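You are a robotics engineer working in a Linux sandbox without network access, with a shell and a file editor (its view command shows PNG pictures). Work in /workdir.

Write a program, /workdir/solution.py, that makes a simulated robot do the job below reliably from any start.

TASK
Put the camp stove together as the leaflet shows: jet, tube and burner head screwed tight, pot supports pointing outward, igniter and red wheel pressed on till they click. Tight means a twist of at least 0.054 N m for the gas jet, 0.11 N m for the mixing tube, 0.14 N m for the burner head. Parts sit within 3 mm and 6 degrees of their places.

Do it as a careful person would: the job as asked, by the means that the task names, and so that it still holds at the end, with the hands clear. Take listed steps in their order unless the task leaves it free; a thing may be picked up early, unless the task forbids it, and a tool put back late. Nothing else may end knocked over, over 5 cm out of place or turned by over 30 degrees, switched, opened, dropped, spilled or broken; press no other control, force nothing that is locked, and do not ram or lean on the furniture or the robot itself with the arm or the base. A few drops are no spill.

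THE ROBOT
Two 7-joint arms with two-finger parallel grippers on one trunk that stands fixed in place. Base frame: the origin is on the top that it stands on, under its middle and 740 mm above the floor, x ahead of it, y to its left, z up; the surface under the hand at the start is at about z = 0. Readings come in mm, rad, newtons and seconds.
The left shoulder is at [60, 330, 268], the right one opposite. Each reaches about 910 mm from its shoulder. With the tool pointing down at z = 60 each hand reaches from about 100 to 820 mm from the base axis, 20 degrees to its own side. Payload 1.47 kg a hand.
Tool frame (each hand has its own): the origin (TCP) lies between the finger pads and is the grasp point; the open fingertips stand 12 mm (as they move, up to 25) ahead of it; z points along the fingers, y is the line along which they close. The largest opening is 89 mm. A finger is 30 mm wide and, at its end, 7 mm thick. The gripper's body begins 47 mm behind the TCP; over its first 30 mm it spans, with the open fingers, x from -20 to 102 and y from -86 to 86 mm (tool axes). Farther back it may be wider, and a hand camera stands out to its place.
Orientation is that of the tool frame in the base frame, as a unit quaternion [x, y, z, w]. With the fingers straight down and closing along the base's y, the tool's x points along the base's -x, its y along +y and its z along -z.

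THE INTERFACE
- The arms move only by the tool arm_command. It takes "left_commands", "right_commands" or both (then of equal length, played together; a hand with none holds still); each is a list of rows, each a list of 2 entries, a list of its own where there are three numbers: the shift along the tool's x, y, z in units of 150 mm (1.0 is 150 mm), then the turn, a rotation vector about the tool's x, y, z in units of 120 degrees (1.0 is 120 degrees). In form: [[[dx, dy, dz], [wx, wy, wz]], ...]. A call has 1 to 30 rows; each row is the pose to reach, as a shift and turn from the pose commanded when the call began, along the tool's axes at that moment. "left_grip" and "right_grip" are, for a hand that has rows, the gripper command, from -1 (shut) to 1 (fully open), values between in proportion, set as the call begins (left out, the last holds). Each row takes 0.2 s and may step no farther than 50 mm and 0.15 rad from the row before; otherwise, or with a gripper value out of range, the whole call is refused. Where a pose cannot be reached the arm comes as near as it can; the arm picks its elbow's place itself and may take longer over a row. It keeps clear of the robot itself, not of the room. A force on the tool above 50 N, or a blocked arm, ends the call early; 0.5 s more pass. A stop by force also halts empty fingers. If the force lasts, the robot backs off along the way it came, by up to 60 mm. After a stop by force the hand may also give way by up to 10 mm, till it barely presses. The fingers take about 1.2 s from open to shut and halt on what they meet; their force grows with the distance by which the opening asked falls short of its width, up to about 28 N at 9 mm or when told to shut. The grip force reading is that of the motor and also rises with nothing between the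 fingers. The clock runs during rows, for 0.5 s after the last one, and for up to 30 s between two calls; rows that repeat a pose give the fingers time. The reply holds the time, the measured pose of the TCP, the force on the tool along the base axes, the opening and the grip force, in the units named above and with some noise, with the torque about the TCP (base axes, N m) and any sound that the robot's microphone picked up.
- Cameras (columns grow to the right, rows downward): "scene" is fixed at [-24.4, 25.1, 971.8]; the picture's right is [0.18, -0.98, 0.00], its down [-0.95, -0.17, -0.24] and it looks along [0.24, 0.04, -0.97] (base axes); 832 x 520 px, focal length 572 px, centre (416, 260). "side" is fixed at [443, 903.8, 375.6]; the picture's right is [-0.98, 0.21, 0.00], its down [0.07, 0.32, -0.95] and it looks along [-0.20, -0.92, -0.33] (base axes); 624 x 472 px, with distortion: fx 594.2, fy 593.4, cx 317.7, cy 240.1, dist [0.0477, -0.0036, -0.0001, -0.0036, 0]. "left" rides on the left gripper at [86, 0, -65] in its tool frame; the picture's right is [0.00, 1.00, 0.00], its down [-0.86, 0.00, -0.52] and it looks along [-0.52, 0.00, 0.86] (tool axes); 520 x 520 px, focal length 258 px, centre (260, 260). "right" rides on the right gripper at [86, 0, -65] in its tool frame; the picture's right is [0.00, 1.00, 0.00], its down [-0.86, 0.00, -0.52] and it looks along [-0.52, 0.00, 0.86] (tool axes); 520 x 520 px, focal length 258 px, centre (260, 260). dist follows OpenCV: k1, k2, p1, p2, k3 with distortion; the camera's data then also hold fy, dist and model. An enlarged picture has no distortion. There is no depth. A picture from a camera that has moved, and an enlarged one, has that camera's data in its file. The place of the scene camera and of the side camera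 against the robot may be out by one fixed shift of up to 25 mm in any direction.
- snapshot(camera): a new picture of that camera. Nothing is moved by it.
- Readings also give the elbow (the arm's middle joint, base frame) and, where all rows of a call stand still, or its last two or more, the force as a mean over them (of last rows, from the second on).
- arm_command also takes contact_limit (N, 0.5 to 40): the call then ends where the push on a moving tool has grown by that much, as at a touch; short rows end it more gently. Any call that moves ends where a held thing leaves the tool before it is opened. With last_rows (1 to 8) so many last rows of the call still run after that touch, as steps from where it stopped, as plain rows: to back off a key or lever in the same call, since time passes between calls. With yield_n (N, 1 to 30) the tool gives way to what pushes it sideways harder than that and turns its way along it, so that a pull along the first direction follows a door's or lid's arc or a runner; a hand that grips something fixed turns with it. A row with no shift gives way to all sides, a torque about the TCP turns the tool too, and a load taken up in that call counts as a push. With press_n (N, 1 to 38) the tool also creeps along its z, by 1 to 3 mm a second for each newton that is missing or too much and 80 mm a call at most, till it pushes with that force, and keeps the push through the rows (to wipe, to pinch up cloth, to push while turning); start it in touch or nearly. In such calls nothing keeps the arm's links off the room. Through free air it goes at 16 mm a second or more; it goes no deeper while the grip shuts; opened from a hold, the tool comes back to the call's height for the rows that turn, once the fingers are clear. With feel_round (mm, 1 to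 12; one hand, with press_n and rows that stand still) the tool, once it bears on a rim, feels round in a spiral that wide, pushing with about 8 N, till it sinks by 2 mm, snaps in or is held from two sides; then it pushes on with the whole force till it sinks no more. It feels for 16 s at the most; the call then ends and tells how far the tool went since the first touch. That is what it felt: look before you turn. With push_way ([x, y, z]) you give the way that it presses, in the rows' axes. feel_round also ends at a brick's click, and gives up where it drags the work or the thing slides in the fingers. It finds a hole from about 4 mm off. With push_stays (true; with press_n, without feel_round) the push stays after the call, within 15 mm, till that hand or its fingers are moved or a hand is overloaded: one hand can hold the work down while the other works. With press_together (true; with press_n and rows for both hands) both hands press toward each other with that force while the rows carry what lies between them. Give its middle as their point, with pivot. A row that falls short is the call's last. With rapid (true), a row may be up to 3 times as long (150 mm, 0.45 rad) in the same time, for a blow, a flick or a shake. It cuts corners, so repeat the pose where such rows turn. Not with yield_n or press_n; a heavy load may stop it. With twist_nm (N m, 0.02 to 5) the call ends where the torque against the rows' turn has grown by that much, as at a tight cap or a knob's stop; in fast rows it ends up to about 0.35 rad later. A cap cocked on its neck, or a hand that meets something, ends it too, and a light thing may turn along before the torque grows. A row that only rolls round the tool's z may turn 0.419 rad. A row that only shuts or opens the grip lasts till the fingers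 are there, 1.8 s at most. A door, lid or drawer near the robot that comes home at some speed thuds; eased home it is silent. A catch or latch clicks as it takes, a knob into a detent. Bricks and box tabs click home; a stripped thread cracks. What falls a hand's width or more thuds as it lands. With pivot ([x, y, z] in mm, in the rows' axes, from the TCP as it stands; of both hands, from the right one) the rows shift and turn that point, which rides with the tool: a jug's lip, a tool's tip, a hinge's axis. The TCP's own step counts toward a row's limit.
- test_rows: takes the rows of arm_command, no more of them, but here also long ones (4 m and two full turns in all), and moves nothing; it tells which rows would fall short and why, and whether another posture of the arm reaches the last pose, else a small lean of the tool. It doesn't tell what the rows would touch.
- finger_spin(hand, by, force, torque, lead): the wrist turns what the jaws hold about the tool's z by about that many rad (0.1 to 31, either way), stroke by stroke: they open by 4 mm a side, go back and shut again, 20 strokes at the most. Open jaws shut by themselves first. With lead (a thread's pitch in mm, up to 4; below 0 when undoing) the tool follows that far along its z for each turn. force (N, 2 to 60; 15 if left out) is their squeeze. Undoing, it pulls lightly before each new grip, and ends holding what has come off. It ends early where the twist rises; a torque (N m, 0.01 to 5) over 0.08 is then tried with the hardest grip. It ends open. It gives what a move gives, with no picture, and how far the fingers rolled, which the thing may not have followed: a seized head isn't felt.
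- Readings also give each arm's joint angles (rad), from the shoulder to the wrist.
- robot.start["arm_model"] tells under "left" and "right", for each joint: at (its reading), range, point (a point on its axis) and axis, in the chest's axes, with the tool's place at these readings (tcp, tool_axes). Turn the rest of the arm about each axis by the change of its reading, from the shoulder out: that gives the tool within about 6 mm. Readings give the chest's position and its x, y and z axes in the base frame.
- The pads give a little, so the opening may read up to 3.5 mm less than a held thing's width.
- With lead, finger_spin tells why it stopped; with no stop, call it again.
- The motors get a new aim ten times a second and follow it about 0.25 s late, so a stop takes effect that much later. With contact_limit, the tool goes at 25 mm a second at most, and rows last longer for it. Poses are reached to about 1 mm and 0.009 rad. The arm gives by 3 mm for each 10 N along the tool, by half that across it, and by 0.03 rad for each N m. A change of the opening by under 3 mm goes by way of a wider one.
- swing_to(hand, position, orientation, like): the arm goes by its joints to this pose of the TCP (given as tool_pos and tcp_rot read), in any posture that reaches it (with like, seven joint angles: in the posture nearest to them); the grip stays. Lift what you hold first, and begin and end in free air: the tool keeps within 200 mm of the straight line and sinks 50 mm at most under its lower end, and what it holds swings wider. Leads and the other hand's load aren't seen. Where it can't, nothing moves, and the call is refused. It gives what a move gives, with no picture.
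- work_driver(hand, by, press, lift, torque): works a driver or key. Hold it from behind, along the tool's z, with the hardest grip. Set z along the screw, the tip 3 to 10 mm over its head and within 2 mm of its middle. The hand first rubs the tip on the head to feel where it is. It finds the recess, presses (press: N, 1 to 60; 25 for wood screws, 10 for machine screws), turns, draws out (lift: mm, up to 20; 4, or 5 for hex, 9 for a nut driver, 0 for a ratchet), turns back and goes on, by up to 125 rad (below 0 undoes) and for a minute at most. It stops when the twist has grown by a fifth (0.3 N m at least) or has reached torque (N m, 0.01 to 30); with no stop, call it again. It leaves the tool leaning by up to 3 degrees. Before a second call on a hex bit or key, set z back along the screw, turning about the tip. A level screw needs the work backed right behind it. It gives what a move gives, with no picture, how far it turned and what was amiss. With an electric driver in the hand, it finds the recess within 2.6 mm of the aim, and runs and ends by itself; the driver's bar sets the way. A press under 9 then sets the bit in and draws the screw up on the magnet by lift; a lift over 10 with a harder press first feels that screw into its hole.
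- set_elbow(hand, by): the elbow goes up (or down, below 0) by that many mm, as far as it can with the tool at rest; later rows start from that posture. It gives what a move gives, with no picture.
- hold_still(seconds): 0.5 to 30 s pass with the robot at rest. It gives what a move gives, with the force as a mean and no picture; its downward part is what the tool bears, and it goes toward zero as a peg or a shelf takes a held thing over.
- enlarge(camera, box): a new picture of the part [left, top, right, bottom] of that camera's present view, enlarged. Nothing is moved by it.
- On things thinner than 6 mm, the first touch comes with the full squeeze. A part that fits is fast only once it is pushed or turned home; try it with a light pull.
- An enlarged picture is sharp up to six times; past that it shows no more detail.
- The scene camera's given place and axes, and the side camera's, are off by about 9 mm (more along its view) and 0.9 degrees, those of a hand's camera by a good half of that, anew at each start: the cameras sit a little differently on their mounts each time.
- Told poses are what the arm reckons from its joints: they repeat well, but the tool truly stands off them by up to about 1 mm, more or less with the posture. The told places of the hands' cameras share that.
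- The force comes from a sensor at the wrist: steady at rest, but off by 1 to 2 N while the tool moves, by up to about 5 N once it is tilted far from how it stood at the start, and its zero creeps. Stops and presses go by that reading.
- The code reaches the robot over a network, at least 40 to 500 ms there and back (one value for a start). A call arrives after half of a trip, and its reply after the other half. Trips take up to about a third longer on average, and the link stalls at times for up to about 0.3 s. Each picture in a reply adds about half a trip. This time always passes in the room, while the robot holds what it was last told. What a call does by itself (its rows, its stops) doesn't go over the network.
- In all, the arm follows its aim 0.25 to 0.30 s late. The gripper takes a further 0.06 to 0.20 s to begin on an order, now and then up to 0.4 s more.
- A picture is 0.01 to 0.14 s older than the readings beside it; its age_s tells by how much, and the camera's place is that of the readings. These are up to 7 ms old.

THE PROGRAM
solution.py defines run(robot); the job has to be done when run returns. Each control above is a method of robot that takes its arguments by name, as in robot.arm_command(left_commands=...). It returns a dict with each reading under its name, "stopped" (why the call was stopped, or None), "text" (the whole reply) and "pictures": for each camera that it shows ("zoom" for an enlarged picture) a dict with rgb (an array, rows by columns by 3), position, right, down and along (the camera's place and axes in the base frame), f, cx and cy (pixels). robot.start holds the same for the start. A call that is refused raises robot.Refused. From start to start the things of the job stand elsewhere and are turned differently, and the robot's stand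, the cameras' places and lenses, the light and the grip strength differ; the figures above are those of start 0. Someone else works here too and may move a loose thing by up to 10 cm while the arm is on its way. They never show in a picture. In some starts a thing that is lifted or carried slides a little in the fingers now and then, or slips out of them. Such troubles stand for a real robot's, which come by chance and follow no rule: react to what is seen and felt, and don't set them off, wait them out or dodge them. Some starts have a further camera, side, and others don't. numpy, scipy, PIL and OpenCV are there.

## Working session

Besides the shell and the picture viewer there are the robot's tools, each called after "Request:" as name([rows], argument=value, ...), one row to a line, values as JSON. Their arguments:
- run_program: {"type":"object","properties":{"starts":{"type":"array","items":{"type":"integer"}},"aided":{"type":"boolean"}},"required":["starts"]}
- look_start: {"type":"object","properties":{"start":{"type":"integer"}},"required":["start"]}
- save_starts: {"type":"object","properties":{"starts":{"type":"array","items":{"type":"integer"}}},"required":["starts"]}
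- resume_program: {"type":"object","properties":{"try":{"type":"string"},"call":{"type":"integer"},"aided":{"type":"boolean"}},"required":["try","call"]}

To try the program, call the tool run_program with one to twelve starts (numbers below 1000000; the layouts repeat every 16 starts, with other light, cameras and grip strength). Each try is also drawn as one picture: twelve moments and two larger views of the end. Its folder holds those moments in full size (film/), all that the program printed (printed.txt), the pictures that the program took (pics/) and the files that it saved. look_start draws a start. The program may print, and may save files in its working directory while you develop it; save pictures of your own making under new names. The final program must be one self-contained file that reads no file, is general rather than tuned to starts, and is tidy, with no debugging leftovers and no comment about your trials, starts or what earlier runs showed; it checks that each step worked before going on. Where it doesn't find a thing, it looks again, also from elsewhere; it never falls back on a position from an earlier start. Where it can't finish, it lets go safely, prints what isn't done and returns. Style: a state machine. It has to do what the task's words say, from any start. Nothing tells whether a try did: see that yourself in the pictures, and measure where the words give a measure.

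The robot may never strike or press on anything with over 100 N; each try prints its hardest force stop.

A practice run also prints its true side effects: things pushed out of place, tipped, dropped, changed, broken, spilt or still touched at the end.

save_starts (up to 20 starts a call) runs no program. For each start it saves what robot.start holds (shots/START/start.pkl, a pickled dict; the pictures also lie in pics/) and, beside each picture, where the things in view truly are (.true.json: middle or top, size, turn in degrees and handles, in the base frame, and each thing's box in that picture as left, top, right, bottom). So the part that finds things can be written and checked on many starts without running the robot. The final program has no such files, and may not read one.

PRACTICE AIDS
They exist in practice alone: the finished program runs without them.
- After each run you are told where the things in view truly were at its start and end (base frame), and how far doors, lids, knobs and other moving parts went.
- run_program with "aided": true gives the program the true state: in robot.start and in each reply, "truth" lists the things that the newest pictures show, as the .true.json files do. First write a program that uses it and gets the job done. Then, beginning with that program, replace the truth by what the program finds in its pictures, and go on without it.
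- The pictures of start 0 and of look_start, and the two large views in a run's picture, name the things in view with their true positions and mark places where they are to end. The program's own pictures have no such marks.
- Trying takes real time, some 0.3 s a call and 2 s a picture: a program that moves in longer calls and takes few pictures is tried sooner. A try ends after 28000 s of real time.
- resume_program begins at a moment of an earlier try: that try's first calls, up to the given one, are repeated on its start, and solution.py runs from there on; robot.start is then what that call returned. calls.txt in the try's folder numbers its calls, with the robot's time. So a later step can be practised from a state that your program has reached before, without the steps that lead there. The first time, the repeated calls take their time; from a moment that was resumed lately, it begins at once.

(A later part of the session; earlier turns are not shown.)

```bash
cd /workdir; cat src/h_job.py
```

```text
# ---------------------------------------------------------------- the job

PITCH = 1.5
THREAD_TURN = 3 * math.tau
FREE_TURN = 930 * DEG       # so far a thread runs without any resistance
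TIGHTENING_ROOM = 45 * DEG
GOOD_FIT = 0.5
STATES_PER_STEP = 60


class State(Enum):
    SURVEY = auto()
    CALIBRATE = auto()
    NEXT = auto()
    SEARCH = auto()
    APPROACH = auto()
    AIM = auto()
    GRASP = auto()
    CARRY = auto()
    HAND_OVER = auto()
    LOWER = auto()
    SCREW = auto()
    PRESS = auto()
    CHECK = auto()
    RECOVER = auto()
    INSPECT = auto()
    DONE = auto()
    GIVE_UP = auto()


def good_fit(kind, quality):
    """The ribs of the wheel blur its outline, so less of it can match."""
    return quality > (0.7 * GOOD_FIT if kind is WHEEL else GOOD_FIT)


class Job:
    def __init__(self, robot):
        self.robot = robot
        readings = dict(robot.start)
        self.arms = [Arm(robot, side, readings) for side in ("left", "right")]
        self.table = Table(self.arms)
        self.planner = Planner(self.table)
        self.uncalibrated = list(self.arms)
        self.scene_shift = np.zeros(3)
        self.overview = None
        self.part = self.pick = self.target = self.goal = None
        self.last_seen = WORK_AREA[0]
        self.turned = 0.0
        self.fastened = False
        self.effort = self.inspections = 0

    def run(self):
        state = State.SURVEY
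        while state not in (State.DONE, State.GIVE_UP):
            self.effort += 1
            try:
                state = getattr(self, state.name.lower())() if self.effort <= STATES_PER_STEP else State.GIVE_UP
            except (Blocked, Lost) as trouble:
                print(f"{state.name.lower()}: {trouble}")
                self.effort += isinstance(trouble, Struck) * STATES_PER_STEP // 3
                if isinstance(trouble, Blocked) and self.goal:
                    self.planner.failed.append((self.arm, self.goal))
                state = State.RECOVER
        self.finish()

    # ---- moving

    def use(self, arm):
        self.park(self.table.other(arm))
        self.arm = arm

    def park(self, arm):
        if not arm.parked:
            self.fly(arm, arm.parking)
            arm.parked = True

    def fly(self, arm, goal, **options):
        top = max(arm.aim.p[2], goal.p[2])
        high = top > FLYING_GAP - 10
        if span(goal.p - arm.aim.p) < (60 if high else 15) and abs(arm.polar(goal)[3] - arm.polar(arm.aim)[3]) < 0.6 + high:
            corner = (goal if goal.p[2] < top else arm.aim).at_height(top)
            if span(goal.p - arm.aim.p) > 3 and abs(goal.p[2] - arm.aim.p[2]) > 10:
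                arm.line(corner)
        else:
            first, *others = self.planner.route(arm, goal)
            if first.p[2] > arm.aim.p[2] + 1:
                arm.line(first)
            for pose in others:
                arm.swing(pose)
        if options or np.linalg.norm((arm.aim.inverse() @ goal).vector()) > 1e-3:
            arm.line(goal, **options)
        arm.parked = False

    def get_clear(self):
        """Lets go of what is not being carried, and rises."""
        arm = self.arm
        if arm.squeezing and not arm.load:
            arm.set_fingers(arm.opening + RELEASE_PLAY)
        above = arm.aim.at_height(max(arm.aim.p[2], 200))
        try:
            arm.line(above, step=20)
        except Blocked:
            arm.swing(above.moved(unit(arm.parking.p - above.p) * 60))

    def withdraw(self, distance):
        self.arm.line(self.arm.aim @ Pose((0, 0, -distance)), step=20)

    # ---- looking

    def look_around(self, point, radius=150):
        return self.table.update(self.arm.look(point, 2.4 * radius), (point, radius))

    def look_from_above(self, only_missing):
        for arm in self.arms:
            self.park(arm)
        self.overview = View.of(self.robot.snapshot(camera="scene")["pictures"]["scene"])
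        self.overview.camera = self.overview.camera.moved(self.scene_shift)
        self.table.update(self.overview, WORK_AREA, only_missing)

    def measure_holder(self, holder):
        """Measures where the base or the rest stands; False if it isn't where it was."""
        flat = Pose.flat(*holder.pose.p[:2], 0, holder.pose.yaw)
        view = self.arm.look(holder.middle, holder.kind.size + 30)
        spread = (5, 5, 1.5, 0.004, 0.004, 0.2) if holder is self.table.base else (5, 5, 0, 0, 0, 0.1)
        for turns in ((0, -4, 4), range(-24, 25, 4)):
            pose, quality = locate(holder.kind.solids, [flat @ Pose.turn(z=a * DEG) for a in turns], view, 8, spread,
                                   self.table.blockers(self.arm, holder))
            if quality > 0.75:
                break
        if quality > GOOD_FIT:
            holder.place = pose
        return quality > GOOD_FIT

    def measure_part(self, part, poses, radius, spread, **options):
        view = self.arm.look(poses[0](part.kind.middle), 1.2 * part.kind.size + 3 * radius)
        pose, quality = locate(part.kind.solids, poses, view, radius, spread, self.table.blockers(self.arm, part),
                               **options)
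        return pose if good_fit(part.kind, quality) else None

    def measure_load(self):
        """Measures how the part sits in the fingers, which may have let it slide; False if it can't be made out.

        A support that hangs from the fingers shows only its edge to the camera, so it is felt into place instead.
        """
        arm, part = self.arm, self.part
        if part.kind is SUPPORT and not part.held_steeply:
            return True
        along = (arm.pose.R[:, 0], arm.pose.R[:, 2])
        spread = (4, 4, 4, 0.03, 0.03, 0.03 * bool(part.kind.period))
        pose = self.measure_part(part, [part.pose], 4, spread, along=along)
        if pose is None:
            swung = [arm.pose @ Pose.turn(y=a * DEG) @ part.place for a in (0, -8, 8, -16, 16, -24, 24)]
            pose = self.measure_part(part, [pose.moved(-14 * UP) for pose in swung], 20, spread, along=along)
        if pose is not None:
            part.place = arm.pose.inverse() @ pose
        return pose is not None

    def measure_fitted(self, part):
        """Where the part is against its seat on the stove, or None if it doesn't show there."""
        kind, base = part.kind, self.table.base
        seat = min(kind.seats, key=lambda seat: span(seat.p - part.place.p))
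        if kind is SUPPORT:
            turns = [Pose.turn(x=a * DEG, y=b * DEG) for a in (0, -2, 2) for b in ticks(-3, 4, 1)]
            heights, spread = (0, 6, 10, 14, 18), (1, 1, 1, 0.03, 0.01, 0.05)
        else:
            turns = kind.turns(6 * DEG)
            heights, spread = ticks(0, kind.entry - seat.p[2], 2), (0.7, 0.7, 4, 0.01, 0.01, 0.3 * bool(kind.period))
        poses = [base.pose @ seat @ Pose((0, 0, z)) @ turn for z in heights for turn in turns]
        pose = self.measure_part(part, poses, 1.5, spread)
        if pose is None:
            return None
        part.put(base.pose.inverse() @ pose, base)
        return seat.inverse() @ part.place

    # ---- the states

    def survey(self):
        self.look_from_above(only_missing=False)
        return State.NEXT

    def calibrate(self):
        """Finds how a hand's camera really sits, from three views of the stove base."""
        base = self.table.base
        for arm in self.arms:
            arm.park_away_from(base.pose.p)
        self.use(self.uncalibrated[0])
        arm, sights = self.arm, []
        radius, azimuth, _, _ = arm.polar(base.pose)
        setbacks = sum(tried is arm for tried, _ in self.planner.failed)
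        first = arm.at_polar(max(230, min(radius, 660) - 30 * setbacks), azimuth, 300, (110 + 20 * (setbacks % 3)) * DEG)
        cloud = self.table.obstacles(arm, first.p)
        heights = [z for z in (140, 200, 250) if all(
            hand_gaps(first.at_height(z) @ Pose.turn(z=turn), FULL_OPENING, cloud).min() > 25
            for turn in ticks(0, 220 * DEG, 20 * DEG))] + [300]
        self.goal = first
        self.fly(arm, first.at_height(max(heights[0], 200)))
        from_afar = base.pose.p
        if not self.table.update_thing(base, arm.look(base.pose.p, 400), (base.pose.p, 130)):
            base.lose()
            return State.SEARCH
        arm.line(first.at_height(heights[0]))
        while len(sights) < 3:
            if sights:
                arm.roll(110 * DEG)
            view, pose = arm.look(base.middle, 240), base.pose
            nearer = unit(view.camera.p - pose.p)
            for reach, turns in ((30, [0]), (10, [0, -4, 4])):
                poses = [Pose.flat(*pose.p, pose.yaw + turn * DEG).moved(nearer * reach * depth)
                         for depth in ticks(-0.8, 0.8, 0.3) for turn in turns]
                pose, quality = locate(BASE.solids, poses, view, reach, (20, 20, 10, 0.02, 0.02, 0.2),
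                                       self.table.blockers(arm, base), steps=22)
            if quality < GOOD_FIT:
                raise Blocked("the stove base doesn't show well from here")
            sights.append((arm.pose, view.camera.inverse() @ pose))

        def misfit(x):
            back = Pose.flat(x[6], x[7], 0, x[8]).inverse()
            errors = [(back @ tool @ CAMERA_MOUNT @ Pose.step(x[:6]) @ seen).vector() for tool, seen in sights]
            return np.r_[np.ravel(np.multiply(errors, (1, 1, 1, 100, 100, 100))), x[:6] * (0.03, 0.03, 0.03, 20, 20, 20)]

        fit = least_squares(misfit, np.r_[np.zeros(6), base.pose.p[:2], base.pose.yaw])
        if np.abs(fit.fun[:-6]).max() > 1.2 + 0.3 * setbacks:
            raise Blocked("the views of the stove base don't agree")
        arm.mount = CAMERA_MOUNT @ Pose.step(fit.x[:6])
        measured = Pose.flat(fit.x[6], fit.x[7], 0, fit.x[8])
        if len(self.uncalibrated) == len(self.arms) and span(measured.p - from_afar) < 50:
            self.scene_shift = measured.p - from_afar
            self.table.shift(self.scene_shift)
        base.place, base.measured = measured, True
        self.uncalibrated.remove(arm)
        self.effort, self.planner.failed = 0, []
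        return State.NEXT

    def next(self):
        if not (self.table.base.known and self.table.leaflet.known):
            return State.SEARCH
        if self.uncalibrated:
            return State.CALIBRATE
        for arm in self.arms:
            if arm.load:
                self.use(arm)
                return State.CARRY
        waiting = self.waiting()
        if not waiting:
            return State.INSPECT
        if not any(part.known for part in waiting):
            return State.SEARCH
        return State.APPROACH

    def waiting(self):
        """The parts of the leaflet's first step that isn't done."""
        for kind in ORDER:
            parts = [thing for thing in self.table.things if thing.kind is kind and not thing.done]
            if parts:
                return parts
        return []

    def search(self):
        def found():
            return (self.table.base.known and self.table.leaflet.known
                    and (self.uncalibrated or any(part.known for part in self.waiting())))

        self.look_from_above(only_missing=True)
        for arm, pose in self.planner.lookouts(self.last_seen):
            if found():
                break
            self.use(arm)
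            self.goal = pose
            self.fly(arm, pose, opening=None if arm.load else FULL_OPENING)
            self.table.update(arm.look(pose.at_height(0).p, 700), (pose.at_height(0).p, 330), only_missing=True)
        if not found():
            self.effort += STATES_PER_STEP // 3
            for part in self.waiting():
                part.disturbed = bool(part.kind.tilts)
        return State.NEXT

    def plan_pick(self, parts):
        self.pick = self.planner.best_pick(parts, self.arm)
        if self.pick is None:
            self.effort += STATES_PER_STEP // 6
            raise Blocked(f"no grip on the {parts[0].kind.name} is within reach")
        self.part, self.goal = self.pick.part, self.pick.tool

    def approach(self):
        parts = [part for part in self.waiting() if part.known]
        self.plan_pick([part for part in parts if not part.fallen] or parts)
        self.use(self.pick.arm)
        part = self.part
        self.fly(self.arm, backed_off(self.pick.tool, part).at_height(200), opening=FULL_OPENING)
        standing = part.on or part
        self.last_seen = standing.middle * (1, 1, 0)
        if standing not in self.look_around(self.last_seen):
            print(f"the {standing.kind.name} isn't where it was")
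            standing.lose()
            return State.NEXT
        return State.AIM

    def aim(self):
        self.plan_pick([self.part])
        self.use(self.pick.arm)
        arm, part, kind = self.arm, self.part, self.part.kind
        self.fly(arm, backed_off(self.pick.tool, part), opening=self.pick.width + PICK_PLAY + 6 * bool(part.on))
        if part.on:
            pose = self.measure_holder(part.on) and self.measure_part(part, [part.pose], 3, (0, 1, 0, 0.03, 0, 0.05),
                                                                      along=[part.pose.R[:, 1]])
        elif part.disturbed:
            view = arm.look(part.middle, 1.2 * kind.size + 30)
            pose, quality = fit_fallen(view, kind, part.middle, 9, self.table.blockers(arm, part))
            pose = good_fit(kind, quality) and pose
        else:
            pose = self.measure_part(part, [part.pose @ turn for turn in kind.turns(6 * DEG)], 8,
                                     (5, 5, 0, 0, 0, 0.3 * bool(kind.period)))
        if not pose:
            part.disturbed = bool(kind.tilts)
            self.planner.failed.append((arm, self.pick.tool))
            return State.APPROACH
        part.place = part.on.pose.inverse() @ pose if part.on else pose
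        self.plan_pick([part])
        way = (arm.aim.inverse() @ backed_off(self.pick.tool, part)).vector()
        near = self.pick.arm is arm and np.linalg.norm(way[:3]) < 15 and np.linalg.norm(way[3:]) < 0.6
        return State.GRASP if near else State.AIM

    def grasp(self):
        arm, part, tool, width = self.arm, self.part, self.pick.tool, self.pick.width
        if abs(arm.opening - width - PICK_PLAY) > 8:
            arm.set_fingers(width + PICK_PLAY)
        arm.line(backed_off(tool, part) @ Pose((0, 0, 16)))
        if arm.line(tool, step=10, contact_limit=5 if part.fallen else 8):
            if not part.fallen or arm.distance_to(tool) > 5.5:
                raise Blocked(f"the fingers met something on the way to the {part.kind.name}")
            arm.line(arm.aim.moved(UP * (0.2 if part.kind is SUPPORT else 1.5)))
        arm.centre_on(tool.p)
        self.shut_on(arm, width)
        arm.line(arm.aim.moved(UP * 30), step=6)
        self.measure_load()
        return State.CARRY

    def shut_on(self, arm, width):
        part, kind = self.part, self.part.kind
        arm.set_fingers(0)
        if not -min(3.5, width - 1) < arm.opening - width < 3:
            raise Blocked(f"the fingers didn't shut on the {kind.name}")
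        held = arm.pose.inverse() @ part.pose
        gripped = UP * kind.middle if part.fallen else (kind.hold_x, 0, kind.hold)
        part.put(held.moved((0, -held(gripped)[1], 0)), arm)
        arm.load = part

    def hand_over(self):
        """Holds a support that was taken lying flat upright in the air, and takes it from above with the other hand."""
        giver, taker, part = self.arm, self.table.other(self.arm), self.part
        self.goal, grip = self.planner.best_meeting(part, giver)
        self.fly(giver, self.goal)
        self.measure_load()
        tool = part.pose @ grip
        try:
            taker.swing(tool.moved(UP * 70))
            taker.line(tool.moved(UP * 30), opening=SUPPORT.width + PICK_PLAY + 6)
            if taker.line(tool, step=10, contact_limit=5):
                raise Blocked("the hands met something as they came together")
            self.shut_on(taker, SUPPORT.width)
        except Blocked:
            taker.set_fingers(SUPPORT.width + PICK_PLAY + 6)
            self.park(taker)
            raise
        self.arm = taker
        giver.set_fingers(giver.opening + PICK_PLAY)
        giver.line(giver.aim @ Pose((0, 0, -70)), step=20)
        self.park(giver)
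        return State.CARRY

    def carry(self):
        arm, part, table = self.arm, self.part, self.table
        if part.kind is SUPPORT and part.held_steeply:
            return State.HAND_OVER
        self.target = target = (self.planner.best_seat(part, arm, part.place)
                                or self.planner.best_stopover(part, arm, self.overview))
        if target is None:
            return State.GIVE_UP
        self.goal = tool = target.pose @ part.place.inverse()
        below = [target.holder, *table.on(target.holder)] if target.holder else []
        self.fly(arm, tool.moved(UP * (18 + max((thing.cloud[:, 2].max() - target.pose.p[2] for thing in below), default=20))))
        if not self.measure_load():
            self.target = self.planner.best_stopover(part, arm, self.overview)
            return State.CARRY if self.target is None else State.LOWER
        return State.LOWER if target.holder is None or self.measure_holder(target.holder) else self.find_holder_again()

    def find_holder_again(self):
        holder = self.target.holder
        print(f"the {holder.kind.name} isn't where it was")
        self.arm.line(self.arm.aim.at_height(250))
        self.last_seen = holder.pose.p
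        holder.lose()
        self.look_around(self.last_seen)
        return State.NEXT

    def lower(self):
        arm, part, kind, target = self.arm, self.part, self.part.kind, self.target

        def seated_tool():
            tool = target.pose @ part.place.inverse()
            if angle_between(tool.axis, arm.aim.axis) < 1.5 * DEG:
                tool = Pose(R=(Pose.turn(z=wrap(tool.yaw - arm.aim.yaw)) @ arm.aim).R)
                tool = tool.moved(target.pose.p - tool(part.place.p))
            return tool

        self.goal = tool = seated_tool()
        if span(tool.p - arm.aim.p) > 15:
            self.fly(arm, tool.at_height(max(arm.aim.p[2], tool.p[2] + 60)))
        may_slide = kind.height - kind.hold if kind is SUPPORT else 0
        over = tool.moved(UP * (target.entry + may_slide + 6))
        if arm.aim.p[2] - over.p[2] > 25:
            arm.line(over.at_height(arm.aim.p[2]))
            if arm.line(over, step=5, contact_limit=5):
                raise Blocked(f"the {kind.name} met something on the way down")
            if target.holder and not self.measure_holder(target.holder):
                return self.find_holder_again()
            tool = seated_tool()
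        arm.line(tool.moved(UP * (target.entry + may_slide + 4)))
        on_stove = target.holder is self.table.base
        resting = on_stove * (THREAD_TURN / math.tau * PITCH if kind.twist else 3 if kind.clicks else 0)
        allowed = max(resting + 2, min(may_slide, target.entry) - 3) if target.holder else math.inf
        arm.sounds = ""
        if not self.feel_way_in(tool, allowed):
            print(f"the {kind.name} doesn't go in")
            arm.line(tool.at_height(max(arm.aim.p[2], over.p[2]) + 8), step=5)
            return State.CARRY
        self.turned, self.fastened = 0.0, not (kind.twist or kind.clicks)
        if on_stove and kind.clicks:
            return State.PRESS
        self.let_go(target.seat.moved(UP * resting), target.holder)
        if on_stove:
            return State.SCREW if kind.twist else State.CHECK
        arm.line(backed_off(arm.aim, part), step=15)
        if not (part.on or part.fallen):
            part.put(Pose.flat(*part.pose.p[:2], 0, part.pose.yaw))
        return State.NEXT

    def feel_way_in(self, tool, allowed):
        """Lowers the part until it touches, and tries close by while that is more than allowed over its seat."""
        arm = self.arm
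        if self.part.kind is SUPPORT:
            shifts = [self.target.pose.R[:, 0] * x for x in (-2.5, 2.5, -5, 5, -7.5, 7.5)]
        else:
            shifts = [heading(k * 144 * DEG) * (0.8 if k < 5 else 1.7) for k in range(10)]
        for shift in [np.zeros(3), *shifts]:
            if shift.any():
                arm.line(arm.aim.moved(UP * 2))
                arm.line(tool.moved(shift).at_height(arm.aim.p[2]), step=2, contact_limit=3)
            arm.centre_on(tool.p + shift)
            for force in (4, 5):
                arm.line(arm.aim.at_height(tool.p[2] - 2.5), step=2 if force == 4 else 1, contact_limit=force)
                if arm.pose.p[2] - tool.p[2] <= allowed:
                    return True
        return False

    def let_go(self, place, holder):
        self.part.put(place, holder)
        self.arm.set_fingers(max(self.arm.opening, self.part.kind.width) + RELEASE_PLAY)

    def take_hold(self, roll=None):
        """Grips the part where it sits on the stove, from straight above and at the given roll."""
        arm, part = self.arm, self.part
        centre = part.pose((0, 0, part.kind.hold)) + UP * fingertips(part.kind.width)
        if part.kind is IGNITER:
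            centre += unit((centre - self.table.base.pose.p) * (1, 1, 0)) * 5
        if arm.line(downward(centre, arm.aim.yaw), step=10, contact_limit=8):
            raise Blocked(f"the fingers met something beside the {part.kind.name}")
        if roll is not None:
            arm.roll(arm.polar(arm.aim)[3] - roll)
        arm.centre_on(centre)
        slack = arm.twist
        arm.set_fingers(0)
        if abs(arm.opening - part.kind.width) > 3.5:
            raise Blocked(f"the fingers didn't shut on the {part.kind.name}")
        return slack

    def wind(self, angle, step, **options):
        """Turns the part on its thread and keeps track of it; tells whether the twist has risen."""
        arm, part = self.arm, self.part
        before = arm.polar(arm.pose)[3]
        stopped = arm.roll(angle, step, **options)
        turned = before - arm.polar(arm.pose)[3]
        self.turned += turned
        height = max(THREAD_TURN - self.turned, 0) / math.tau * PITCH
        part.place = Pose.flat(0, 0, part.kind.seats[0].p[2] + height, part.place.yaw - turned)
        return stopped

    def screw(self):
        arm, part, kind = self.arm, self.part, self.part.kind
        arc = self.planner.free_arc(part, arm)
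        if arc is None:
            raise Blocked(f"no room to turn the {kind.name}")

        def room():
            return arm.polar(arm.pose)[3] - arc[0]

        snug = False
        while self.turned < THREAD_TURN + 2 * math.tau:
            start = arc[1]
            if kind is JET:
                start -= (arm.polar(arm.pose)[1] + start - part.pose.yaw - 30 * DEG) % (60 * DEG)
            slack = self.take_hold(start)
            if not snug and self.turned < FREE_TURN - 0.3:
                snug = self.wind(min(room(), FREE_TURN - self.turned), 0.41, press_n=3, twist_nm=0.09)
            if not snug and room() > TIGHTENING_ROOM + 0.2:
                snug = self.wind(room() - TIGHTENING_ROOM, 0.1, press_n=7, twist_nm=0.07)
            while snug and room() > 0.1 and not self.fastened:
                self.wind(0.1 if arm.twist - slack < 0.04 else 0.05, 0.035, pause=2, press_n=8)
                self.fastened = arm.twist - slack >= kind.twist
            if self.fastened:
                print(f"{kind.name}: {arm.twist - slack:.2f} N m after {self.turned / math.tau:.2f} turns")
            self.let_go(part.place, part.on)
            if self.fastened:
                break
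        return State.CHECK

    def press(self):
        arm = self.arm
        if not arm.load:
            self.take_hold()
        for force in (16, 16, 19, 22):
            if "snap" not in arm.sounds:
                arm.stay(8, press_n=force, push_way=(-UP @ arm.aim.R).tolist())
        self.fastened = "snap" in arm.sounds
        self.let_go(self.part.kind.seats[0], self.table.base)
        return State.CHECK

    def check(self):
        arm, part, kind = self.arm, self.part, self.part.kind
        self.withdraw(max(0, part.cloud[:, 2].max() + 47 - arm.aim.p[2]))
        error = self.examine(part, from_here=kind is not SUPPORT)
        if error is None:
            print(f"the {kind.name} doesn't show in its place")
            self.last_seen = part.pose.p
            part.lose()
            return State.NEXT
        print(f"{kind.name}: {error.p[2]:.1f} mm high, {span(error.p):.1f} mm aside, "
              f"leaning by {angle_between(error.axis, UP) / DEG:.1f} degrees")
        if self.in_place(error) and self.fastened:
            part.done, self.effort, self.planner.failed = True, 0, []
            return State.NEXT
        self.fastened, self.turned = False, max(self.turned, FREE_TURN)
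        if not (kind.twist or kind.clicks):
            return State.AIM
        self.use(arm)
        self.fly(arm, downward(part.pose((0, 0, kind.height + 47)), arm.aim.yaw), opening=kind.width + RELEASE_PLAY)
        return State.SCREW if kind.twist else State.PRESS

    def examine(self, part, from_here):
        """How far a fitted part is off its seat, or None if it doesn't show; looks from elsewhere before finding fault."""
        found = None
        for viewpoint in [None] * from_here + self.planner.viewpoints(part, self.arm)[:5:2]:
            if viewpoint:
                self.use(viewpoint.arm)
                self.fly(self.arm, viewpoint.tool, opening=FULL_OPENING)
            self.measure_holder(self.table.base)
            found = self.measure_fitted(part) or found
            if self.in_place(found):
                break
        return found

    @staticmethod
    def in_place(error):
        return bool(error) and abs(error.p[2]) < 1.8 and span(error.p) < 2.8 and angle_between(error.axis, UP) < 5 * DEG

    def recover(self):
        """Gets the hand clear after a trouble, and sees what has become of the part."""
        arm, part = self.arm, self.part
        self.goal = None
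        if arm.load and arm.opening < 1:
            self.last_seen = arm.pose.at_height(0).p
            arm.load = None
            part.lose()
        self.get_clear()
        if arm.load:
            return State.CARRY
        if part and part.place is None:
            arm.set_fingers(FULL_OPENING)
            self.look_around(self.last_seen, 200)
        elif part and part.on is self.table.base and not part.done:
            return State.CHECK
        return State.NEXT if self.overview else State.SURVEY

    def inspect(self):
        """A last look at the parts that still show; one that has left its place is taken up again."""
        self.inspections += 1
        for part in self.table.on(self.table.base):
            if part.kind not in (JET, TUBE, COLLAR) and not self.in_place(self.examine(part, from_here=True)):
                self.part, part.done, self.fastened = part, False, True
                return State.CHECK if self.inspections < 3 else State.GIVE_UP
        return State.DONE

    def set_down(self):
        arm, part = self.arm, self.arm.load
        if part:
            target = self.planner.best_stopover(part, arm, self.overview)
            if target:
                self.fly(arm, (target.pose @ part.place.inverse()).moved(UP * 40))
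            arm.line(arm.aim.at_height(0), step=3, contact_limit=4)

    def finish(self):
        """Sets down what is still held, takes the hands away and tells how it went."""
        for self.arm in sorted(self.arms, key=lambda arm: arm.parked):
            with suppress(Blocked, Lost):
                self.set_down()
            with suppress(Blocked):
                self.arm.load = None
                self.get_clear()
                self.park(self.arm)
        left = [thing.kind.name for kind in dict.fromkeys(ORDER) for thing in self.table.things
                if thing.kind is kind and not thing.done]
        print("Not done: " + ", ".join(left) if left else "The stove is put together.")


def run(robot):
    Job(robot).run()
```

```bash
cd /workdir; cat src/g_plan.py; cat src/b_things.py
```

```text
# ---------------------------------------------------------------- choosing grips, ways and places

FLYING_GAP = 155        # under the hand or its load, on the way
PICK_PLAY = 14          # how much wider than a part the fingers open to take it, and to let it go
RELEASE_PLAY = 8
MOST_LEAN = 70 * DEG
MEETING_HEIGHT = 280


@dataclass
class Pick:
    cost: float
    part: Thing
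    arm: Arm
    tool: Pose

    @property
    def width(self):
        return grip_width(self.part.kind, self.part.pose.inverse() @ self.tool)


@dataclass
class Target:
    cost: float
    holder: Thing           # None for the table
    seat: Pose
    entry: float            # how far over its seat the part meets the holder

    @property
    def pose(self):
        return self.holder.pose @ self.seat if self.holder else self.seat


def cost_of(choice):
    return choice.cost


def grip_on(kind, yaw=0.0, lean=0.0, offset=0.0):
    """The tool in the frame of the part that it grips; the part lies at the offset along the tool's x."""
    height = max(kind.hold, 2 + 15 * abs(math.sin(lean)) + offset * math.sin(lean))
    return (Pose.flat(kind.hold_x, 0, height, yaw) @ FLIP @ Pose.turn(y=lean)
            @ Pose((-offset, 0, -fingertips(kind.width))))


def grip_yaws(kind):
    if kind is JET:
        return np.arange(30, 360, 60) * DEG
    return np.arange(0, 360, 180 if kind is SUPPORT else 15) * DEG


def upright_grips(kind):
    """The grips on a standing part, by style: the cost of the style and the tools in the part's frame."""
    styles = [(0, 0, 0)] + [(0, lean, 0 if kind is SUPPORT else -6 * np.sign(lean)) for lean in (-10, 10, -17, 17, -24, 24, -31)]
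    if kind is IGNITER:
        styles += [(0, lean, offset) for lean, offset in ((0, -5), (0, 5), (-10, -6), (10, 6), (-17, -6), (17, 6))]
    styles += [(30, lean, offset) for lean in (0, -5, 5, -10, 10) for offset in (-9, 9)]
    return [(cost + abs(lean) / 3 + abs(offset) / 9, [grip_on(kind, yaw, lean * DEG, offset) for yaw in grip_yaws(kind)])
            for cost, lean, offset in styles]


def flat_grips(pose):
    """The same for a support that lies flat: by the edges of its stem, the fingertips reaching to below it."""
    ahead = np.array([0, -math.copysign(1, pose.R[2, 1]), 0])
    axes = np.c_[-UP, np.cross(ahead, -UP), ahead]
    return [(abs(height - 16) / 4, [Pose(UP * height - ahead * (fingertips(STEM_WIDTH) - 5), axes)])
            for height in (16, 8, 24, 0, 32, -5)]


def fallen_grips(kind, pose):
    """The same for a fallen part.

    Best, the hand leans over the part's top, to lean the other way as it stands the part up. Where there is no room
    for that, any grip will do that gets the part to a free place.
    """
    if kind is SUPPORT:
        return flat_grips(pose)
    waist, bottom = pose((0, 0, kind.hold + 4.5)), pose(kind.cloud)[:, 2].min()
    yaws = bearing(pose.axis) + np.arange(0, math.tau if pose.axis[2] < -0.95 else 1e-3, 30 * DEG)
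    ways = [(waist, yaws, lean * DEG, offset) for lean, offset in product((0, -10, -20, -27, -35), (-10, -3, 6))]
    if abs(pose.axis[2]) < 0.45:
        ways += [(waist, yaws + math.pi, 0, offset) for offset in (-8, 0, 8)]
        ways += [(pose(kind.middle), yaws + side * 90 * DEG, 0, offset) for side in (-1, 1) for offset in (-8, 0, 8)]
    styles = []
    for (centre, yaws, lean, offset), depth in product(ways, (10, 2.5)):
        depth = min(depth, (centre[2] - bottom - 1.5 + (15 - offset) * math.sin(lean)) / math.cos(lean))
        tools = [pose.inverse() @ downward(centre, yaw) @ Pose.turn(y=lean) for yaw in yaws]
        grips = [tool @ Pose((-offset, 0, depth - fingertips(grip_width(kind, tool)))) for tool in tools]
        down = landing(kind, grips[0].inverse())
        if depth >= 1:
            styles.append((angle_between(down.axis, UP) / (2 * DEG) + down(kind.cloud)[:, 2].min()
                           + 3 * max(0, 5 - depth) + abs(offset) / 9 + 20 * (centre is not waist), grips))
    return sorted(styles, key=lambda style: style[0])


def grip_width(kind, grip):
    if kind is SUPPORT and abs(grip.R[0, 1]) > 0.7:
        return STEM_WIDTH
    return kind.height if abs(grip.R[2, 1]) > 0.7 else kind.width


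def landing(kind, held):
    """How a held part comes down on the table: as upright as the hand's lean allows, the fingers off the table."""
    grip = held.inverse()
    lean = math.atan2(grip.R[2, 0], -grip.R[2, 2])
    if lean_of(grip) < STEEP:
        return Pose()
    lean = min(lean % math.tau, MOST_LEAN) if grip.R[2, 0] > -0.1 and abs(grip.R[2, 1]) < 0.3 else 0
    for less in ticks(0, 16 * DEG, 2 * DEG):
        pose = kind.resting(FLIP @ Pose.turn(y=lean - less) @ Pose(R=held.R))
        pose = pose.moved(UP * max(0, 1 - hand_heights(pose @ grip, grip_width(kind, grip))[0]))
        if hand_heights(pose @ grip, grip_width(kind, grip))[3:].min() > 7:
            break
    return pose


def backed_off(tool, part):
    """The pose from which a part is looked at and taken."""
    return tool @ Pose((0, 0, tool.inverse()(part.cloud)[:, 2].min() - fingertips(part.kind.width) - 22))


class Planner:
    def __init__(self, table):
        self.table = table
        self.failed = []

    def strain(self, arm, tool, opening, cloud):
        """How awkward a pose of the hand is; infinite where it is out of reach or in the way of something."""
        to_other = min(span(point - self.table.other(arm).shoulder) for point in tool([(0, 0, 0), (0, 0, -247)]))
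        if to_other < 220 or hand_heights(tool, opening)[3:].min() < 6:
            return math.inf
        if not arm.reaches(tool) or not arm.reaches(tool.moved(UP * 150)):
            return math.inf
        gaps = np.inf
        for rise in (0, 12, 24, 36) if lean_of(tool) > 2 * DEG else [0]:
            gaps = np.minimum(gaps, hand_gaps(tool.moved(UP * rise), opening, cloud))
            if gaps[:3].min() < 1.5 or gaps[3:].min() < 5:
                return math.inf
        radius, roll = arm.polar(tool)[0], abs(arm.posture(tool)[0][6])
        failures = sum(tried is arm and span(pose.p - tool.p) < 40 and np.trace(pose.R.T @ tool.R) > 2.97
                       for tried, pose in self.failed)
        return (np.sum(20 / gaps) + 0.3 * roll + max(0, roll - 150 * DEG) * 25
                + max(0, radius - 560, 260 - radius) / 30 + max(0, 280 - to_other) / 5 + 40 * failures)

    @staticmethod
    def hidden(tool, point, cloud):
        eye = tool(CAMERA_MOUNT.p)
        way = unit(eye - point)
        along = (cloud - point) @ way
        return bool(np.any((along > 10) & (np.linalg.norm(cloud - point - np.outer(along, way), axis=1) < 16)))

    def best_pick(self, parts, active):
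        """Of several parts the most awkward goes first, while it still has the choice of seats."""
        choices = [[pick for arm in self.table.arms for pick in self.picks(part, arm, active)] for part in parts]
        return max((min(picks, key=cost_of) for picks in choices if picks), key=cost_of, default=None)

    def picks(self, part, arm, active):
        kind = part.kind
        cloud = self.table.obstacles(arm, part.pose.p, but=part)
        if part.disturbed:
            cloud = cloud[cloud[:, 2] > part.cloud[:, 2].min() + 2.5]
        found = []
        for style, grips in fallen_grips(kind, part.pose) if part.fallen else upright_grips(kind):
            onward, opening = None, grip_width(kind, grips[0]) + PICK_PLAY
            for grip in grips:
                tool, least = part.pose @ grip, min((pick.cost for pick in found), default=math.inf)
                cost = style + self.strain(arm, tool, opening, cloud) if style < least else math.inf
                if cost >= least:
                    continue
                if onward is None or kind is SUPPORT:
                    target = self.best_seat(part, arm, grip.inverse())
                    onward = target.cost if target else 0 if part.fallen else math.inf if kind is SUPPORT else 60
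                cost += onward + 4 * self.hidden(backed_off(tool, part), part.middle, cloud)
                cost += angle_between(tool.R[:, 0], arm.aim.R[:, 0]) + span(tool.p - arm.aim.p) / 400 if arm is active else 6
                if cost < math.inf:
                    found.append(Pick(cost, part, arm, tool))
        return found

    def free_arc(self, part, arm):
        """The least and most roll between which the hand can turn a part on its thread."""
        kind, seat = part.kind, self.table.base.pose @ part.kind.seats[0]
        cloud = self.table.obstacles(arm, seat.p, but=part)
        radius, azimuth, height, _ = arm.polar(seat @ grip_on(kind))
        best, run = [], []
        for roll in np.arange(-160, 161, 10) * DEG:
            tool = arm.at_polar(radius, azimuth, height, roll)
            gaps = hand_gaps(tool, kind.width + RELEASE_PLAY, cloud)
            run = run + [roll] if arm.reaches(tool) and gaps[:3].min() > 1.5 and gaps[3:].min() > 8 else []
            best = max(best, run, key=len)
        return (best[0], best[-1]) if len(best) > 13 else None

    def best_seat(self, part, arm, held):
        """The best way to bring the part, held like this, to its place on the stove."""
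        kind, base = part.kind, self.table.base
        cloud = self.table.obstacles(arm, base.pose.p, but=part)
        arc = self.free_arc(part, arm) if kind.twist else (-math.pi, math.pi)
        if arc is None or lean_of(held.inverse()) > STEEP:
            return None
        if kind is SUPPORT:
            seats = [seat for seat in SOCKETS
                     if all(span(other.place.p - seat.p) > 10 for other in self.table.on(base) if other is not part)]
        else:
            seats = [kind.seats[0] @ Pose.turn(z=yaw * DEG) for yaw in range(0, 360, 15)]
        targets = []
        for seat in seats:
            tool = base.pose @ seat @ held.inverse()
            roll = arm.polar(tool)[3]
            cost = self.strain(arm, tool, kind.width + RELEASE_PLAY, cloud)
            if kind.twist:
                cost += 0.6 * (arc[1] - roll) + 15 / (arc[1] - arc[0])
            if cost < math.inf and arc[0] <= roll <= arc[1]:
                targets.append(Target(cost, base, seat, kind.entry - seat.p[2]))
        return min(targets, key=cost_of, default=None)

    def best_stopover(self, part, arm, overview):
        """The best place to put the part down at, so that it can be taken anew by either hand."""
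        table, kind = self.table, part.kind
        steep = part.held_steeply
        if kind is SUPPORT:
            places = [(table.rest, slot @ LEAN_IN_SLOT, 8) for slot in SLOTS
                      if table.rest.known and all(span(other.place.p - slot.p) > 10 for other in table.on(table.rest))]
        else:
            things = np.vstack([thing.cloud for thing in table.things if thing.known and thing is not part])
            takers = [arm] if part.disturbed else table.arms
            spots = [spot for spot in table_grid(*WORK_AREA, 30).reshape(-1, 3)
                     if all(260 < span(spot - taker.shoulder) < 620 for taker in takers) and spot[0] > 130
                     and np.linalg.norm((things - spot)[:, :2], axis=1).min() > kind.size / 2 + 35
                     and overview.read(overview.bare, table_grid(spot, 40, 10)).mean() > 0.8]
            spots.sort(key=lambda spot: span(spot - arm.aim.p))
            down = landing(kind, part.place)
            places = [(None, Pose.flat(*spot, yaw * DEG) @ down, 0)
                      for spot in (spots if steep else spots[:10]) for yaw in range(0, 360, 20)]
        targets = [Target(0, *place) for place in places]
        cloud, backdrop = table.obstacles(arm, table.base.pose.p, but=part, radius=750), table.backdrop()
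        for target in targets:
            tool = target.pose @ part.place.inverse()
            target.cost = span(tool.p - arm.aim.p) / 60 + self.strain(arm, tool, arm.opening + RELEASE_PLAY, cloud)
            if steep and target.cost < math.inf:
                target.cost += 60 - hand_gaps(tool.moved(UP * 100), FULL_OPENING, backdrop).min()
        return min((target for target in targets if target.cost < math.inf), key=cost_of, default=None)

    def best_meeting(self, part, giver):
        """Where a support that was taken lying flat is held upright, and how the other hand takes it there."""
        taker = self.table.other(giver)
        grips = upright_grips(SUPPORT)[0][1]
        onward = [min(getattr(self.best_seat(part, taker, grip.inverse()), "cost", 60), 60) for grip in grips]
        clouds = [self.table.obstacles(arm, WORK_AREA[0], but=part, radius=600) for arm in (giver, taker)]
        meetings = []
        for x, y, yaw in product((240, 300, 360), (-60, 0, 60), range(0, 360, 30)):
            place = Pose.flat(x, y, MEETING_HEIGHT, yaw * DEG)
            giving = place @ part.place.inverse()
            if giving.axis[1] * giver.outward < -0.8:
                cost = self.strain(giver, giving, FULL_OPENING, clouds[0]) + abs(giving.axis[0]) + abs(y) / 60
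                meetings += [(cost + more + self.strain(taker, place @ grip, FULL_OPENING, clouds[1]), giving, grip)
                             for grip, more in zip(grips, onward)]
        cost, giving, grip = min(meetings, key=lambda meeting: meeting[0])
        if cost == math.inf:
            raise Blocked("the hands can't meet")
        return giving, grip

    def viewpoints(self, part, active):
        """Poses over the stove from which a camera sees a fitted part, the best first; a support must show its side."""
        height = max(thing.cloud[:, 2].max() for thing in self.table.on(self.table.base)) + 47
        found = []
        for arm in self.table.arms:
            radius, azimuth, _, _ = arm.polar(part.pose)
            cloud = self.table.obstacles(arm, part.pose.p, but=part)
            for roll in np.arange(-150, 151, 30) * DEG:
                tool = arm.at_polar(np.clip(radius, 230, 620), azimuth, height, roll)
                camera = tool @ CAMERA_MOUNT
                sight = part.pose.inverse()(camera.p)
                poor = (part.kind is SUPPORT and abs(sight[1]) < abs(sight[0]) or self.hidden(tool, part.middle, cloud)
                        or angle_between(camera.axis, unit(part.middle - camera.p)) > 30 * DEG)
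                cost = self.strain(arm, tool, FULL_OPENING, cloud) + 30 * poor
                cost += 2 * abs(roll - arm.polar(arm.aim)[3]) if arm is active else 20
                if cost < math.inf:
                    found.append(Pick(cost, part, arm, tool))
        return sorted(found, key=cost_of)

    def route(self, arm, goal):
        """Poses high over the table through which the arm can swing to the goal without meeting the leaflet."""
        hang = max([25] + [arm.pose.p[2] - thing.cloud[:, 2].min() for thing in self.table.on(arm)])
        hang += 110 * (max(lean_of(arm.aim), lean_of(goal)) > STEEP)
        backdrop = self.table.backdrop()

        def gap(tool):
            return hand_gaps(tool.moved(UP * (10 - hang)), 60, backdrop).min()

        for level in (FLYING_GAP + hang, 325 + hang):
            first, last = (pose.at_height(max(level, pose.p[2])) for pose in (arm.aim, goal))
            needed = min(30, gap(first), gap(last)) - 3
            for limit in (math.inf, 450, 350, 260):
                ends = [arm.polar(first), arm.polar(last)]
                stops = [np.r_[limit, end[1:]] for end in ends if end[0] > limit + 20]
                way = [ends[0], *stops, ends[1]]
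                if all(gap(arm.at_polar(*(a + (b - a) * t))) >= needed
                       for a, b in zip(way, way[1:]) for t in np.linspace(0.1, 0.9, 9)):
                    return [first, *(arm.at_polar(*stop) for stop in stops), last]
        raise Blocked("no way past the leaflet")

    def lookouts(self, near):
        """Poses from which the hands' cameras see the table, the nearest to a place first."""
        backdrop = self.table.backdrop()
        rings = [(280, (-85, -35, 15))] + [(500, (-70, -40, -10, 15))] * self.table.leaflet.known
        poses = [(arm, arm.at_polar(radius, arm.outward * azimuth * DEG, 330, 0)) for arm in self.table.arms
                 for radius, azimuths in rings for azimuth in azimuths]
        safe = [(arm, pose) for arm, pose in poses if hand_gaps(pose.at_height(0), 90, backdrop).min() > 20]
        return sorted(safe, key=lambda item: span(item[1].p - near))


# ---------------------------------------------------------------- what the things look like and where they go

@dataclass(eq=False)
class Kind:
    name: str
    solids: list
    colour: tuple = ()      # log red/green, log green/blue and log green, each less the table's
    slack: tuple = ()       # how far the colour may stray
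    patch: tuple = ()       # inner radius, outer radius and height of the ring that shows the colour
    border: float = 0.0     # the radius from which the bare table shows
    length: float = 0.0     # half the length over which an oblong thing's patch is drawn out along its y
    period: float = 0.0     # the turn after which it looks the same; 0 for a round thing
    width: float = 0.0      # where it is gripped: the width, and the fingertips' height over its bottom
    hold: float = 0.0
    hold_x: float = 0.0
    seats: tuple = ()       # where it ends, in the stove's frame
    entry: float = 0.0      # the height in that frame at which its bottom meets its counterpart
    twist: float = 0.0      # the twist to which it is screwed
    clicks: bool = False
    tilts: tuple = ()       # the tilts, in degrees, at which it can come to rest after a fall
    spins: tuple = (30,)    # and its turns about its own axis then

    @cached_property
    def cloud(self):
        extent = np.ptp(surface_of(self.solids, 50), axis=0).max()
        return surface_of(self.solids, np.clip(extent / 30, 3, 14))

    @cached_property
    def height(self):
        return self.cloud[:, 2].max()

    @cached_property
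    def middle(self):
        return (self.cloud.min(0) + self.cloud.max(0)) / 2

    @cached_property
    def size(self):
        return np.ptp(self.cloud, axis=0).max()

    def resting(self, pose):
        """The pose raised or lowered till the thing touches the table."""
        return pose.moved(-UP * pose(self.cloud)[:, 2].min())

    def stances(self, spot, tilt):
        """Its poses on the table, with its middle over a spot, at this tilt and in all directions."""
        gap = min(12 * DEG, 8 / self.size)
        poses = [Pose.turn(z=yaw) @ Pose.turn(y=tilt * DEG) @ Pose.turn(z=spin * DEG) for spin in self.spins
                 for yaw in np.arange(0, math.tau if tilt % 180 else max(self.period, gap) - 1e-6, gap)]
        return [self.resting(pose.moved(spot - pose(self.middle))) for pose in poses]

    def turns(self, gap):
        """Its differently looking turns about the upright."""
        return [Pose.turn(z=a) for a in np.arange(0, max(self.period, gap) - 1e-6, gap)]


def support_solids():
    teeth = [(36 - 2.65 * k, 92 - 1.4 * (k % 2)) for k in range(21)]
    rim = [(-7, 0), (7, 0), (7, 66), (36, 82), *teeth, (-17, 82), (-7, 72.5)]
    lines = [((a[0], y, a[1]), (b[0], y, b[1])) for y in (-1.5, 1.5) for a, b in ring_of(rim)]
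    lines += [((x, -1.5, z), (x, 1.5, z)) for x, z in rim]
    return [plate([(-7, 0), (7, 0), (7, 80), (-7, 80)], 3, lines),
            plate([(7, 66), (36, 82), (36, 90.6), (-17, 90.6), (-17, 82), (-7, 72.5)], 3, [])]


SOCKETS = tuple(Pose.turn(z=(45 + 90 * k) * DEG) @ Pose((55, 0, 12)) for k in range(4))
SLOTS = tuple(Pose((-9.5, 48 * (k - 1.5), 10)) for k in range(4))
STEM_WIDTH = 14
LEAN_IN_SLOT = Pose.turn(y=1.9 * DEG)

BASE = Kind("stove base", [
    Lathe([(0, 2.5), (74.87, 2.5), (74.87, 8.8), (71.95, 12), (0, 12)]),
    Lathe([(20, 12), (20, 14), (10.95, 14), (10.95, 25), (9.95, 26), (3.5, 26), (3.5, 33.3), (2.95, 34), (0, 34)],
          smooth=(0, 5, 6)),
    Lathe([(8.95, 12), (8.95, 15), (4, 15), (4, 28), (3, 29), (0, 29)], at=(-46, 0)),
    Lathe([(4, 21), (4, 32), (3, 33), (0, 33)], at=(92, 0)),
    box(70.4, 105.4, -11.7, 11.7, 2.6, 21),
    *(box(-11.5, 11.5, -6.1, 6.1, 0, 20, socket) for socket in SOCKETS),
    *(box(-1, 1, -1, 1, 0, 1, socket, ring_of(rectangle(-9, 9, -3.5, 3.5, 20))) for socket in SOCKETS)],
    (0.48, 0.22, -0.4), (0.32, 0.55, 0.8), (30, 70, 12), 80, period=math.tau)
REST = Kind("slotted rest", [box(-36.8, 36.8, -94.3, 94.3, 0, 9.8),
                             *(box(-12, 12, -6.8, 6.8, 0, 17.7, slot) for slot in SLOTS)],
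            (0.18, 0.05, -0.8), (0.15, 0.2, 0.5), (0, 32, 10), 46, length=58, period=math.tau)
PEG_BLOCK = Kind("peg block", [box(-22.5, 22.5, -22.5, 22.5, 0, 9), Lathe([(3, 9), (3, 21), (0, 21)])],
                 (0.18, 0.05, -0.65), (0.15, 0.2, 0.5), (6, 20, 9), 32, period=90 * DEG)
BOARD = [(-210, -96.5, 0), (210, -96.5, 0), (210, 55, 265), (-210, 55, 265)]
LEAFLET = Kind("leaflet", [Block(*([(x, -96.5, 0), (x, 96.5, 0), (x, 55, 265)] for x in (-210, 210)),
                                 lines=ring_of(BOARD))],
               (-0.11, -0.22, 0.2), (0.08, 0.12, 0.45), period=math.tau)

JET = Kind("gas jet", [Block(hexagon(8, 0), hexagon(8, 12)), Block(hexagon(5, 12), hexagon(3, 16))],
           (0.13, 0.65, -0.4), (0.15, 0.5, 0.9), (0, 6.5, 10), 12, period=60 * DEG,
           width=13.9, hold=3, seats=(Pose((0, 0, 26)),), entry=34, twist=0.10, tilts=(0, 90, 137))
TUBE = Kind("mixing tube", [Lathe([(0, 0), (14.5, 0), (14.5, 44), (13.5, 45), (10, 45), (10, 56), (9, 57), (6.85, 57),
                                   (6.85, 1)], smooth=(8,))],
            (-0.09, -0.17, -0.3), (0.1, 0.15, 1.0), (0, 13, 50), 20,
            width=29, hold=20, seats=(Pose((0, 0, 14)),), entry=42, twist=0.19, tilts=(0, 90, 180))
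COLLAR = Kind("air collar", [Lathe([(15.25, 0), (19.5, 0), (19.5, 16), (18.9, 16.6), (16.2, 16.6), (15.25, 15.6),
                                    (15.25, 0)], smooth=(2, 6))],
              (-0.58, -0.69, -0.7), (0.45, 0.3, 1.0), (15, 19, 14), 25,
              width=39, hold=5, seats=(Pose((0, 0, 14)),), entry=71, tilts=(0, 90))
GUARD = Kind("wind guard", [Lathe([(10.5, 0), (14, 0), (27.9, 4.4), (28.9, 13.4), (27.3, 13.4), (26, 5.6), (10.5, 2.4),
                                   (10.5, 0)], smooth=(1, 7))],
             (-0.13, -0.23, -0.2), (0.1, 0.15, 1.0), (13, 27, 7), 33,
             width=57.5, hold=2.5, seats=(Pose((0, 0, 59)),), entry=71, tilts=(0, 180))
HEAD = Kind("burner head", [Lathe([(0, 11), (10.3, 11), (10.3, 0), (13.9, 0), (13.9, 14), (20, 14), (20, 26),
                                   (15, 28.6), (8, 30.4), (0, 31)], smooth=(1, 7, 8))],
            (0.12, 0.4, -0.4), (0.12, 0.25, 0.8), (0, 18, 25), 27,
            width=40, hold=14.5, seats=(Pose((0, 0, 61)),), entry=71, twist=0.24, tilts=(0, 67, 90, 180))
IGNITER = Kind("igniter", [Lathe([(0, 0), (9, 0), (9, 36), (7, 39), (3, 39), (3, 60), (0.7, 60), (0.7, 67), (0, 67)],
                                 smooth=(2, 6))],
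               (-0.09, -0.18, -1.5), (0.2, 0.25, 0.8), (0, 8, 20), 16,
               width=18, hold=19, seats=(Pose((-46, 0, 15)),), entry=29, clicks=True, tilts=(0, 90))
SUPPORT = Kind("pot support", support_solids(), (-0.12, -0.26, 0.0), (0.1, 0.16, 1.2), period=math.tau,
               width=3, hold=73, hold_x=5, seats=SOCKETS, entry=32, tilts=(90,), spins=(90, -90))
WHEEL = Kind("valve wheel", [Lathe([(0, 11), (4.5, 11), (4.5, 0), (14.85, 0), (14.85, 15.1), (13.05, 17.5), (0, 17.5)],
                                   smooth=(1,))],
             (1.0, -0.09, -0.9), (0.5, 0.2, 0.8), (0, 13, 15), 20,
             width=29.7, hold=3, seats=(Pose((92, 0, 22.3)),), entry=33, clicks=True, tilts=(0, 90, 180))

ORDER = (JET, TUBE, COLLAR, GUARD, HEAD, IGNITER, SUPPORT, SUPPORT, SUPPORT, SUPPORT, WHEEL)
```

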